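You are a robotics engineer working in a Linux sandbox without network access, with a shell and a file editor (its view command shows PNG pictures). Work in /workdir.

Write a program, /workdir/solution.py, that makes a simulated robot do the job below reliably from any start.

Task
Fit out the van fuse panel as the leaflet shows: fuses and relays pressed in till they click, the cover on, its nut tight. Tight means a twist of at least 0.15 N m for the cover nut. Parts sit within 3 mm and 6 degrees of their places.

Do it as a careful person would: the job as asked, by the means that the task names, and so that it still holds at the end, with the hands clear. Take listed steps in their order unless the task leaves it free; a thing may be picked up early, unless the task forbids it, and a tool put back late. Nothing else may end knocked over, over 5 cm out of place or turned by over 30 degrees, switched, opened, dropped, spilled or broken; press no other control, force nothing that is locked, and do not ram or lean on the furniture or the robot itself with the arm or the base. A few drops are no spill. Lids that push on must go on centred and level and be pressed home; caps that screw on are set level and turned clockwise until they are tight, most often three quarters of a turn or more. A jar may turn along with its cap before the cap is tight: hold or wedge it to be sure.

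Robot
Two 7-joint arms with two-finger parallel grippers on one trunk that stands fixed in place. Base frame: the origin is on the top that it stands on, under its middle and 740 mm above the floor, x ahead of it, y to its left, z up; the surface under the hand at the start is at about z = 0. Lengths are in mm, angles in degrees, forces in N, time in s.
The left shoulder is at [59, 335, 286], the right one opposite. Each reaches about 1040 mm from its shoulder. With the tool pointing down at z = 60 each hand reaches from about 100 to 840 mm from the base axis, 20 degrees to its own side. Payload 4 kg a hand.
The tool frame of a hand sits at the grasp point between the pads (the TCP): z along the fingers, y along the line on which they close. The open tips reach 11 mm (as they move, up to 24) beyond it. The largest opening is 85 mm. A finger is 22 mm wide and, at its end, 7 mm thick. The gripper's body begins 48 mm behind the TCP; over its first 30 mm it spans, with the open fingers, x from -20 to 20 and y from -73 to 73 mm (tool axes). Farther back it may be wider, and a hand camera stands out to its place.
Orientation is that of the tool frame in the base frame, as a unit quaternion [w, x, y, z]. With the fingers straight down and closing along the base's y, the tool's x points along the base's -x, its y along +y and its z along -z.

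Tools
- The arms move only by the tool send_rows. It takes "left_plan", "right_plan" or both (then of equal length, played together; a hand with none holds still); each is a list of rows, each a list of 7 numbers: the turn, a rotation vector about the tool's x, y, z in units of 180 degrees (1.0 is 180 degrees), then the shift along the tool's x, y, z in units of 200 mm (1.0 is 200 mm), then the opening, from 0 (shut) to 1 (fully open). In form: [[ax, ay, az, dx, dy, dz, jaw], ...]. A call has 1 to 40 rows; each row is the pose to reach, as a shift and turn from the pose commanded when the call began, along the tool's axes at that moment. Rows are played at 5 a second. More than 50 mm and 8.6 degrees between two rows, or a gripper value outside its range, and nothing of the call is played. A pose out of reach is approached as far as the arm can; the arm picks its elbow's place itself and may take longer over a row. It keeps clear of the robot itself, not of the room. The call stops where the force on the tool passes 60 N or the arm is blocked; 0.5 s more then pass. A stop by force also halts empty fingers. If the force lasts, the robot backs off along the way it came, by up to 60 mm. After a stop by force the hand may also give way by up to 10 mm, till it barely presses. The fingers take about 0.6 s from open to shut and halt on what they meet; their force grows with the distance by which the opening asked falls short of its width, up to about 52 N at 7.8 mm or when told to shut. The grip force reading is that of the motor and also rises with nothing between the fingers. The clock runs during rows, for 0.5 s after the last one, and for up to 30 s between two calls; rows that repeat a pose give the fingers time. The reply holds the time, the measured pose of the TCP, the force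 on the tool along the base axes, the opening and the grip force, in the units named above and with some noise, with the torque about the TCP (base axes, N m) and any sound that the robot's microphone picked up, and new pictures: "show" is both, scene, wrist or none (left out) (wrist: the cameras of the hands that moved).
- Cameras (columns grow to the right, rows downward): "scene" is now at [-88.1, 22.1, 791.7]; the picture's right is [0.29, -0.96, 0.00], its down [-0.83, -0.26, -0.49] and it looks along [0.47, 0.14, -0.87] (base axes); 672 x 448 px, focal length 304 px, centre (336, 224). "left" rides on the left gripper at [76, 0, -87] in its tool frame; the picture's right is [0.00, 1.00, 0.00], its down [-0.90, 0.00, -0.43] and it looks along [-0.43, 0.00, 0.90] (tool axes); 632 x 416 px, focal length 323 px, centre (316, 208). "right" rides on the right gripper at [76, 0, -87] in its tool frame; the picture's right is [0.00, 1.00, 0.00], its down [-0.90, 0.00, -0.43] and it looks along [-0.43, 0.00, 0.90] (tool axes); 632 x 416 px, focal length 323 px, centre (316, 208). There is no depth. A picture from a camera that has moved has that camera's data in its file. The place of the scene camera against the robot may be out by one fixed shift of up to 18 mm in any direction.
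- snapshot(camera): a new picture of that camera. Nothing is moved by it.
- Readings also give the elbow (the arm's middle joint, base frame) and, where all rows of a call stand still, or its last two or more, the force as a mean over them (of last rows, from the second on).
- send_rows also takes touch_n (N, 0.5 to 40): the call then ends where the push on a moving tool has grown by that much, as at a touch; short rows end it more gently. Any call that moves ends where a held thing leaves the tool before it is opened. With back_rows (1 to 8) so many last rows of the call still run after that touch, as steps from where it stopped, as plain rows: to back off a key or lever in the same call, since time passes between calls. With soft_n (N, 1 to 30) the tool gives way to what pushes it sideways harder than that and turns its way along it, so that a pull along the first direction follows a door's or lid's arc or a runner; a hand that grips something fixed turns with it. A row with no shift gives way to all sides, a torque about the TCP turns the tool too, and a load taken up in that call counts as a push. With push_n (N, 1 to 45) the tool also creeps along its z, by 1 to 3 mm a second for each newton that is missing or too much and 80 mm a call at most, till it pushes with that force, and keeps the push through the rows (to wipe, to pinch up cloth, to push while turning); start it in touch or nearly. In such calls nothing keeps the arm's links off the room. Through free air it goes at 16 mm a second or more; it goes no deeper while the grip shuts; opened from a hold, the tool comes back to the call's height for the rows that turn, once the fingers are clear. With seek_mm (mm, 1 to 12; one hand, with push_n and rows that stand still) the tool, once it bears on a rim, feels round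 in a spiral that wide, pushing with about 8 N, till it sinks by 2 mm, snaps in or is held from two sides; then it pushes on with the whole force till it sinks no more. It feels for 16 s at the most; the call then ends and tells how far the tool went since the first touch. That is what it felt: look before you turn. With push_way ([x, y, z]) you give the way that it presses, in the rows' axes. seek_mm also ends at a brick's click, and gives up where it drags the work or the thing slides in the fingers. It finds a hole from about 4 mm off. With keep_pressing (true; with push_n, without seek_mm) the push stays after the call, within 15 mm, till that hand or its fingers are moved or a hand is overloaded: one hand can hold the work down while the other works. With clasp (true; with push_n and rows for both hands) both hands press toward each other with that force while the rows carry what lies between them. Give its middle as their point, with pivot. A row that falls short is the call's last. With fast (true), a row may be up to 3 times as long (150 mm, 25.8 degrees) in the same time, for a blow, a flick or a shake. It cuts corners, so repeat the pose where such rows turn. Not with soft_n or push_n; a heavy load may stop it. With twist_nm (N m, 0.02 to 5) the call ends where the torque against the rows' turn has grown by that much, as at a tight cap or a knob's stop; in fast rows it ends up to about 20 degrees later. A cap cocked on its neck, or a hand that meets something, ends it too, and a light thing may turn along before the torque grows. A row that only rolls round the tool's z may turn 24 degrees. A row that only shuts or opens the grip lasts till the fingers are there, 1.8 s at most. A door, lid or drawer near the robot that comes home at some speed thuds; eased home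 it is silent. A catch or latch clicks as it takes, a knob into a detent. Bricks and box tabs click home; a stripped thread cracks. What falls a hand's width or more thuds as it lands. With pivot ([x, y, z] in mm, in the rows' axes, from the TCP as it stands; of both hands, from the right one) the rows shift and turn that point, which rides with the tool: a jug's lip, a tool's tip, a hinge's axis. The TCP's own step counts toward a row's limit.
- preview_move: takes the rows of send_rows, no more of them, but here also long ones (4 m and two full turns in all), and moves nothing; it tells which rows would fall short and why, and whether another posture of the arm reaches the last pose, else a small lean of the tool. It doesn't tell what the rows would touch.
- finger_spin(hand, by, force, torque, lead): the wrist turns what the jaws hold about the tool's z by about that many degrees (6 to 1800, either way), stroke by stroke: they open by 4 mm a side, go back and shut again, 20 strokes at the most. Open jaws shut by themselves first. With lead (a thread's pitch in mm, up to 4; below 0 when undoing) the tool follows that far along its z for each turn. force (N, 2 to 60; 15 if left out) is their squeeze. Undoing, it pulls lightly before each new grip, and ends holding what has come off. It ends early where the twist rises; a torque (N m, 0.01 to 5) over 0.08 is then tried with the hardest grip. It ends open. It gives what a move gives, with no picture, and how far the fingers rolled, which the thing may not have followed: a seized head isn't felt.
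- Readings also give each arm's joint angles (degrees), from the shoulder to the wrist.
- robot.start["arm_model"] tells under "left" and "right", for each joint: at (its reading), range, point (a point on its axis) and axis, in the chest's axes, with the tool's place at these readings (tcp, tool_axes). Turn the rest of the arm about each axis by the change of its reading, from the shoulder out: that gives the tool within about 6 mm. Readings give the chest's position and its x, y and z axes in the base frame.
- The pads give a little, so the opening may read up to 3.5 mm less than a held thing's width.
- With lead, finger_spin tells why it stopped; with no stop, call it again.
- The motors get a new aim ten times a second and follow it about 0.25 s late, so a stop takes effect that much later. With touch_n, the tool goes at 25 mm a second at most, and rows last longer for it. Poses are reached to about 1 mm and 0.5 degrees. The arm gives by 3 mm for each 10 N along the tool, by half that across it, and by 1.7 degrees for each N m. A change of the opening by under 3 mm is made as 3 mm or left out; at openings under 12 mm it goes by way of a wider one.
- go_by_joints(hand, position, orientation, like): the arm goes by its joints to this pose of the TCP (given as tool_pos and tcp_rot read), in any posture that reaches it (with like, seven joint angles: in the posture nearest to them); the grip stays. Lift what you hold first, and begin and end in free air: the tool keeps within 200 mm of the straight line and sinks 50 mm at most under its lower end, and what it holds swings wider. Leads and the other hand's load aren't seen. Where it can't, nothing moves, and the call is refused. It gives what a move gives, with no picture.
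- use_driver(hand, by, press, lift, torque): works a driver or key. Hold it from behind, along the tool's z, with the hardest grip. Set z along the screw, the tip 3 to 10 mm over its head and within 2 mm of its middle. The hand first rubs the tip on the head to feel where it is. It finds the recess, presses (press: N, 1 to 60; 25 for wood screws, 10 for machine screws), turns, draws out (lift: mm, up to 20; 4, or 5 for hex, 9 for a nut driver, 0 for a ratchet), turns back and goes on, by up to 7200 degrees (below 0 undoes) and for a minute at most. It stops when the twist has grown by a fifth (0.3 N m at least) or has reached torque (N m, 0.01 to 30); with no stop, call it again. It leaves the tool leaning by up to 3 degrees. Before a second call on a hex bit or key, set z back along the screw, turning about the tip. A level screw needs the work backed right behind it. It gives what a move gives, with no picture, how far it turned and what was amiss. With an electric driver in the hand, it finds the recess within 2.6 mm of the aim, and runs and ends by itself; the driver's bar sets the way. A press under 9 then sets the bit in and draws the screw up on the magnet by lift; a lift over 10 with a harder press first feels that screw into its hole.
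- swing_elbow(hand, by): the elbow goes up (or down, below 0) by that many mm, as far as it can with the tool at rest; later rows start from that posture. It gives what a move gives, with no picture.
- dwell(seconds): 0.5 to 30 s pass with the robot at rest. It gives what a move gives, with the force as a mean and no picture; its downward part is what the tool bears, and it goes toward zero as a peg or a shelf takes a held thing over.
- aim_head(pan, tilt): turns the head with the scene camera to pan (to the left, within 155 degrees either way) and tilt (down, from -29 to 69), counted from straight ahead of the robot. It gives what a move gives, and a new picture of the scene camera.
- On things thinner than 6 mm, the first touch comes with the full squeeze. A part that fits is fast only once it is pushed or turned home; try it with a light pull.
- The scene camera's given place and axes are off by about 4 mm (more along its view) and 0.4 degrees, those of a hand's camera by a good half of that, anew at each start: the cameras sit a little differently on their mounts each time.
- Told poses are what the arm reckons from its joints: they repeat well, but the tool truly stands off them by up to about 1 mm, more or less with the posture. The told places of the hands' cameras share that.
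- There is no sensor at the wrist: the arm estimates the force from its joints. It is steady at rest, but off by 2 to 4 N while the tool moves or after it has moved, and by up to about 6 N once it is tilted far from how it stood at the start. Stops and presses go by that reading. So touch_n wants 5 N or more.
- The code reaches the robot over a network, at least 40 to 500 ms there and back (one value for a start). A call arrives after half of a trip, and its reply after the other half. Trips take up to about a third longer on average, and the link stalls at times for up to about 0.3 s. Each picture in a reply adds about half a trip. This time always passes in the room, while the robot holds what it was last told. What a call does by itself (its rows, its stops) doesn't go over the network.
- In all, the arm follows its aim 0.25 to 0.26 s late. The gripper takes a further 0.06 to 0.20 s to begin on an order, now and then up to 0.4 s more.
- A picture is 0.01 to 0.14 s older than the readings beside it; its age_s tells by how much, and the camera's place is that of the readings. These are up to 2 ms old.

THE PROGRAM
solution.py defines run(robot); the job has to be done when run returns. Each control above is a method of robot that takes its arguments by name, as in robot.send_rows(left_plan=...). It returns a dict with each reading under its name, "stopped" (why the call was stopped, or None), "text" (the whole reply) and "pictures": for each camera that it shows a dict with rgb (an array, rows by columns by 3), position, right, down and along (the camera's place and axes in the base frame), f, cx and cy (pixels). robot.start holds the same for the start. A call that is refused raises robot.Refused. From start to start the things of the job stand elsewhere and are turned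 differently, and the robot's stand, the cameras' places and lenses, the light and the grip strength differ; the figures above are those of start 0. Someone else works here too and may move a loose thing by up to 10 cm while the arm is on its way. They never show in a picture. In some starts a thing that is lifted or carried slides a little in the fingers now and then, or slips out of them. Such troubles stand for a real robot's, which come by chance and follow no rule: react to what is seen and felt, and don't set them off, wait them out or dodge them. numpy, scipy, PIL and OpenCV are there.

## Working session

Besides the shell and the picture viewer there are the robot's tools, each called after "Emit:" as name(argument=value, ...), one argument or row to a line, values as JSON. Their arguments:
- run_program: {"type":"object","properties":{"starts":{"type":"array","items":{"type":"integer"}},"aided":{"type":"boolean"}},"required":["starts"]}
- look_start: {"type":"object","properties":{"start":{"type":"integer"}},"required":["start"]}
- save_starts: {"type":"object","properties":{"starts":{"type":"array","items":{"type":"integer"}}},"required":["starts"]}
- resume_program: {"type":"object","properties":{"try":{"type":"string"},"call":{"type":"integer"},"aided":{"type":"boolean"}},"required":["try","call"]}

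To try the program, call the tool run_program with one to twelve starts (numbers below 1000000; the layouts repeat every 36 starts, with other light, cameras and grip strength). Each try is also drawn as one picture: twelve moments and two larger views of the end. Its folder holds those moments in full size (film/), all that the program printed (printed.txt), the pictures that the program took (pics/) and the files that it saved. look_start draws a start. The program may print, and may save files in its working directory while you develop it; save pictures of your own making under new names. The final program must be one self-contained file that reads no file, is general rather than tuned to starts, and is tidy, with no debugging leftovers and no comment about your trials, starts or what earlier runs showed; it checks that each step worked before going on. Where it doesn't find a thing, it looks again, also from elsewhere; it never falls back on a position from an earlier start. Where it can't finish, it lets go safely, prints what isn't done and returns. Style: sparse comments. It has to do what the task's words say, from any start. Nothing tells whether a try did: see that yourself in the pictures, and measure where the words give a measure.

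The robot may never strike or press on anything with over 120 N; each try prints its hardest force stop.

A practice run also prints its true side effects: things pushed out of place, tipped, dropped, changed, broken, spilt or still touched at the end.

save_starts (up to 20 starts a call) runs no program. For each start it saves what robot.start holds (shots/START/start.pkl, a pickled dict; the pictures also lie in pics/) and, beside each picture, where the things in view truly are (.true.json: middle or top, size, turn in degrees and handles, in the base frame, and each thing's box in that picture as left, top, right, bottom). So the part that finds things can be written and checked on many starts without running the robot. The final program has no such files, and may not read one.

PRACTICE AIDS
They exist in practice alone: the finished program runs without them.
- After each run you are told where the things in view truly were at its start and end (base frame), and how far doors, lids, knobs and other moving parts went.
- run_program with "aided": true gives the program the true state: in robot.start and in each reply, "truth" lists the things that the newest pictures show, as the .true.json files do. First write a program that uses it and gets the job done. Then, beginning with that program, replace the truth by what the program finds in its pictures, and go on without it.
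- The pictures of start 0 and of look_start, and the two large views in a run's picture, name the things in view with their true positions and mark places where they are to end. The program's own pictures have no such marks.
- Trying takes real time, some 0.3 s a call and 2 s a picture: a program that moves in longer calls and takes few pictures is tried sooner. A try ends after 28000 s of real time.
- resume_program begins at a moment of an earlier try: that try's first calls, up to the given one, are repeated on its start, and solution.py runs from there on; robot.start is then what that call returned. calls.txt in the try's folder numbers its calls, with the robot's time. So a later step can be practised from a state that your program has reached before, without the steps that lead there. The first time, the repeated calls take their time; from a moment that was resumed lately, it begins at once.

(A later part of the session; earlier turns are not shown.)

Emit:
run_program(
  starts=[174,175,177,178],
)

```text
start 174: the program ran to its end; ended at 1402 s after 535 calls; force stops 0; side effects: none; picture: runs/066_start174/film.png
truly, at the start (base frame, mm): fuse cover middle [436.0, -283.0, 18.0], turned 84.0 degrees; yellow fuse middle [87.0, -92.0, 5.0], turned -66.0 degrees; green fuse middle [322.0, -95.0, 5.0], turned 93.0 degrees; yellow fuse middle [99.0, 191.0, 5.0], turned -19.0 degrees; orange fuse middle [271.0, 164.0, 5.0], turned 161.0 degrees; red fuse middle [357.0, 140.0, 5.0], turned -49.0 degrees; blue fuse middle [317.0, 67.0, 5.0], turned -18.0 degrees; plug-in relay middle [250.0, -523.0, 14.0], turned 132.0 degrees; plug-in relay middle [347.0, -388.0, 14.0], turned -94.0 degrees; cover nut middle [160.0, 43.0,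 7.0], turned -162.0 degrees; leaflet middle [628.0, -101.0, 133.0], turned -84.0 degrees; relay holder middle [210.0, -410.0, 8.0], turned -90.0 degrees
truly, at the end (base frame, mm): fuse cover middle [245.0, -150.0, 44.0], turned 90.0 degrees; yellow fuse middle [245.0, -78.0, 34.0], turned -90.0 degrees; green fuse middle [245.0, -102.0, 34.0], turned -90.0 degrees; yellow fuse middle [245.0, -126.0, 34.0], turned 90.0 degrees; orange fuse middle [245.0, -174.0, 34.0], turned 90.0 degrees; red fuse middle [245.0, -198.0, 34.0], turned -90.0 degrees; blue fuse middle [245.0, -222.0, 34.0], turned 90.0 degrees; plug-in relay middle [245.0, -262.0, 37.0], turned -90.0 degrees; plug-in relay middle [246.0, -38.0, 37.0], turned -90.0 degrees; cover nut middle [245.0, -150.0, 69.0], turned 143.0 degrees; leaflet middle [628.0, -101.0, 133.0], turned -84.0 degrees; brown fuse middle [210.0, 200.0, 20.0], turned -90.0 degrees; fuse holder middle [210.0, 200.0, 8.0], turned -90.0 degrees; relay holder middle [210.0, -410.0, 8.0], turned -90.0 degrees
The panel is fitted out.

start 175: the program ran to its end; ended at 1207 s after 412 calls; force stops 0; side effects: none; picture: runs/066_start175/film.png
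truly, at the start (base frame, mm): fuse cover middle [378.0, -443.0, 18.0], turned -89.0 degrees; yellow fuse middle [292.0, -34.0, 5.0], turned 92.0 degrees; green fuse middle [52.0, 180.0, 5.0], turned -130.0 degrees; yellow fuse middle [150.0, 265.0, 5.0], turned -153.0 degrees; orange fuse middle [60.0, 145.0, 5.0], turned -57.0 degrees; red fuse middle [365.0, 168.0, 5.0], turned 111.0 degrees; blue fuse middle [296.0, 123.0, 5.0], turned 14.0 degrees; plug-in relay middle [28.0, -570.0, 14.0], turned -8.0 degrees; plug-in relay middle [285.0, -448.0, 14.0], turned 51.0 degrees; cover nut middle [121.0, -261.0, 7.0], turned -86.0 degrees; leaflet middle [649.0, -185.0, 133.0], turned -91.0 degrees
truly, at the end (base frame, mm): fuse cover middle [245.0, -250.0, 44.0], turned 90.0 degrees; yellow fuse middle [245.0, -178.0, 34.0], turned 90.0 degrees; green fuse middle [245.0, -202.0, 34.0], turned 90.0 degrees; yellow fuse middle [246.0, -226.0, 34.0], turned 90.0 degrees; orange fuse middle [245.0, -274.0, 34.0], turned 90.0 degrees; red fuse middle [245.0, -298.0, 34.0], turned 90.0 degrees; blue fuse middle [245.0, -322.0, 34.0], turned 90.0 degrees; plug-in relay middle [245.0, -138.0, 37.0], turned -90.0 degrees; plug-in relay middle [245.0, -363.0, 38.0], turned 90.0 degrees; cover nut middle [245.0, -250.0, 69.0], turned -58.0 degrees; relay holder middle [210.0, -510.0, 8.0], turned -90.0 degrees; leaflet middle [649.0, -185.0, 133.0], turned -91.0 degrees
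the relay wasn't where the fingers went; trying again
The panel is fitted out.

start 177: the program ran to its end; ended at 1097 s after 395 calls; force stops 0; side effects: none; picture: runs/066_start177/film.png
truly, at the start (base frame, mm): fuse cover middle [333.0, 57.0, 18.0], turned -148.0 degrees; yellow fuse middle [644.0, 418.0, 5.0], turned -67.0 degrees; green fuse middle [565.0, 244.0, 5.0], turned -11.0 degrees; yellow fuse middle [326.0, 495.0, 5.0], turned 35.0 degrees; orange fuse middle [263.0, 530.0, 5.0], turned 43.0 degrees; red fuse middle [235.0, 397.0, 5.0], turned -156.0 degrees; blue fuse middle [494.0, 390.0, 5.0], turned -62.0 degrees; plug-in relay middle [-42.0, 84.0, 14.0], turned 178.0 degrees; plug-in relay middle [121.0, 269.0, 14.0], turned -70.0 degrees; cover nut middle [566.0, 675.0, 7.0], turned 96.0 degrees; leaflet middle [620.0, 15.0, 133.0], turned -134.0 degrees; brown fuse middle [537.0, 523.0, 20.0], turned -135.0 degrees; fuse holder middle [537.0, 523.0, 8.0], turned -135.0 degrees; relay holder middle [106.0, 92.0, 8.0], turned -135.0 degrees
truly, at the end (base frame, mm): fuse cover middle [314.0, 250.0, 44.0], turned -135.0 degrees; yellow fuse middle [365.0, 302.0, 34.0], turned -135.0 degrees; green fuse middle [348.0, 285.0, 34.0], turned 45.0 degrees; yellow fuse middle [331.0, 268.0, 34.0], turned -135.0 degrees; orange fuse middle [298.0, 234.0, 35.0], turned 45.0 degrees; red fuse middle [280.0, 217.0, 34.0], turned 45.0 degrees; blue fuse middle [263.0, 200.0, 34.0], turned 45.0 degrees; plug-in relay middle [395.0, 330.0, 37.0], turned -135.0 degrees; plug-in relay middle [236.0, 171.0, 37.0], turned 45.0 degrees; cover nut middle [315.0, 251.0, 69.0], turned 27.0 degrees; brown fuse middle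 [537.0, 523.0, 20.0], turned -135.0 degrees; relay holder middle [106.0, 92.0, 8.0], turned -135.0 degrees; leaflet middle [620.0, 15.0, 133.0], turned -134.0 degrees; fuse holder middle [537.0, 523.0, 8.0], turned -135.0 degrees
the yellow fuse has slipped; trying again
the yellow fuse has left the right hand; looking for it
the orange fuse wasn't where the fingers went; trying again
the orange fuse has slipped; trying again
the orange fuse has left the right hand; looking for it
The panel is fitted out.

start 178: the program ran to its end; ended at 1076 s after 395 calls; force stops 0; side effects: none; picture: runs/066_start178/film.png
truly, at the start (base frame, mm): fuse cover middle [379.0, -185.0, 18.0], turned 103.0 degrees; yellow fuse middle [276.0, -45.0, 5.0], turned 36.0 degrees; green fuse middle [112.0, 152.0, 5.0], turned -112.0 degrees; yellow fuse middle [7.0, -95.0, 5.0], turned -59.0 degrees; orange fuse middle [16.0, 119.0, 5.0], turned 77.0 degrees; red fuse middle [330.0, 224.0, 5.0], turned 134.0 degrees; blue fuse middle [15.0, 199.0, 5.0], turned -84.0 degrees; plug-in relay middle [275.0, -269.0, 14.0], turned 76.0 degrees; plug-in relay middle [294.0, -376.0, 14.0], turned -89.0 degrees; cover nut middle [274.0, 44.0, 7.0], turned -32.0 degrees; leaflet middle [560.0, -179.0, 133.0], turned -88.0 degrees
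truly, at the end (base frame, mm): fuse cover middle [195.0, -251.0, 44.0], turned 90.0 degrees; yellow fuse middle [195.0, -178.0, 34.0], turned -90.0 degrees; green fuse middle [195.0, -202.0, 34.0], turned 90.0 degrees; yellow fuse middle [195.0, -226.0, 34.0], turned -90.0 degrees; orange fuse middle [195.0, -274.0, 34.0], turned 90.0 degrees; red fuse middle [195.0, -298.0, 34.0], turned 90.0 degrees; blue fuse middle [195.0, -322.0, 34.0], turned 90.0 degrees; plug-in relay middle [195.0, -138.0, 37.0], turned -90.0 degrees; plug-in relay middle [196.0, -362.0, 37.0], turned -90.0 degrees; cover nut middle [195.0, -250.0, 69.0], turned -28.0 degrees; relay holder middle [160.0, -510.0, 8.0], turned -90.0 degrees; brown fuse middle [160.0, 100.0, 20.0], turned -90.0 degrees; fuse holder middle [160.0, 100.0, 8.0], turned -90.0 degrees
The panel is fitted out.
```

```bash
cd /workdir; cmp solution.py dev/final_v7.py && cmp solution.py runs/066_start178/solution.py && echo "same as tested"; grep -nE "truth|open\(|pickle|\.json|imwrite|\.save\(" solution.py; grep -cE '^.{121,}$' solution.py; grep -n "#" solution.py | cut -c1-150
```

```text
same as tested
0
252:# Colours are taken relative to the table's. Hue range and least saturation of the strong ones:
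372:            least *= 0.8 if self.told.p[2] > 600 else 1  # from afar, small things blur into the table
390:        # Clear plastic looks paler and bluer than the table round it.
405:        # Whatever lies under it is veiled: neither dark nor strong in colour.
581:# The panel's frame: on the table under the stud, x away from the terminals, y away from the label.
669:# The hand, in its tool frame.
673:GIVE = 0.3  # mm per N along the tool
711:# Joint, share of the way to the next joint, and radius of the balls that fill an arm.
717:BUMP = 40  # the radius reckoned for an unseen thing that an arm has met
934:        self.cells = grid(range(40, 261, 20), range(-220, 221, 20), [0.0])  # the table as far as it is known
1053:            upright = norm(balls[:, WRIST, :2] - arm.foot[0].p[:2]) - 100  # a wrist over the shoulder is singular
1082:# Model, and the paint and height at which its middle shows.
1206:            thing.sure &= model is not FUSE or odds == 1  # seen edge-on, a fuse fits in several ways
1330:        # A hand that stands out there might be caught in something: it stays at rest.
1364:            # In each posture the tool strays a little from its told place.
1371:        # The edges also fit fairly well where they lie on their neighbours, so the fit is begun from many places.
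1397:            thing.sure &= room.gap(thing.pose(thing.model.corners)).min() > 8  # else it may lean on something
1528:        cost += 30 * (Q[:, 1] < 0)  # with the shoulder turned over, the way to other postures is long
1530:        cost += 3 * np.maximum(0, 14 - np.minimum(np.abs(Q[:, 5]), np.abs(ends[:, 5])))  # a straight wrist is singular
1714:# The leaflet's steps: what goes where along the panel.
1717:# Height when seated, how far above that it stops if it misses its hole, the play that frees it from the fingers,
1718:# and the forces with which the fingers can push it.
1723:PATIENCE = 3000  # seconds for one step
1724:USELESS = 400  # the cost of a grip that serves only to lay a part elsewhere
1748:        slant = 4 if model is FUSE and axis is Z else 0.7  # a slanted finger slips past the blades
1973:                if self.tumbled and arm.pose.p[2] > home.p[2] + fit.rim + 7:  # with its roof down, it stops high
2001:            if arm.pose.p[2] < home.p[2] - 3.2:  # with its collar up, the nut slips past the thread
2045:                # First by a set depth: should the part give way, the fingers stop short of the panel.
```

View /workdir/runs/066_start177/film.png

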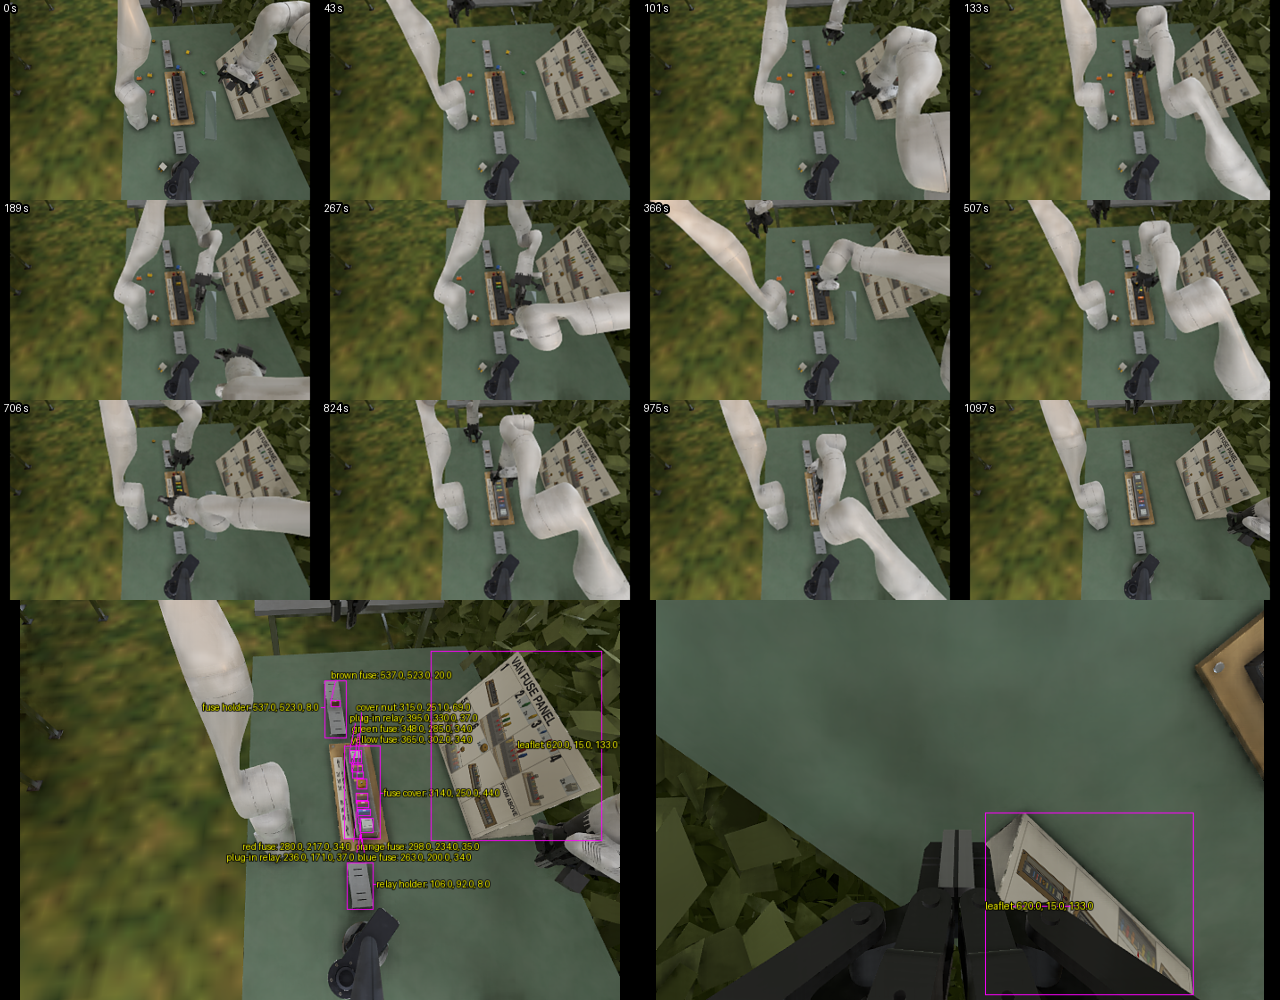

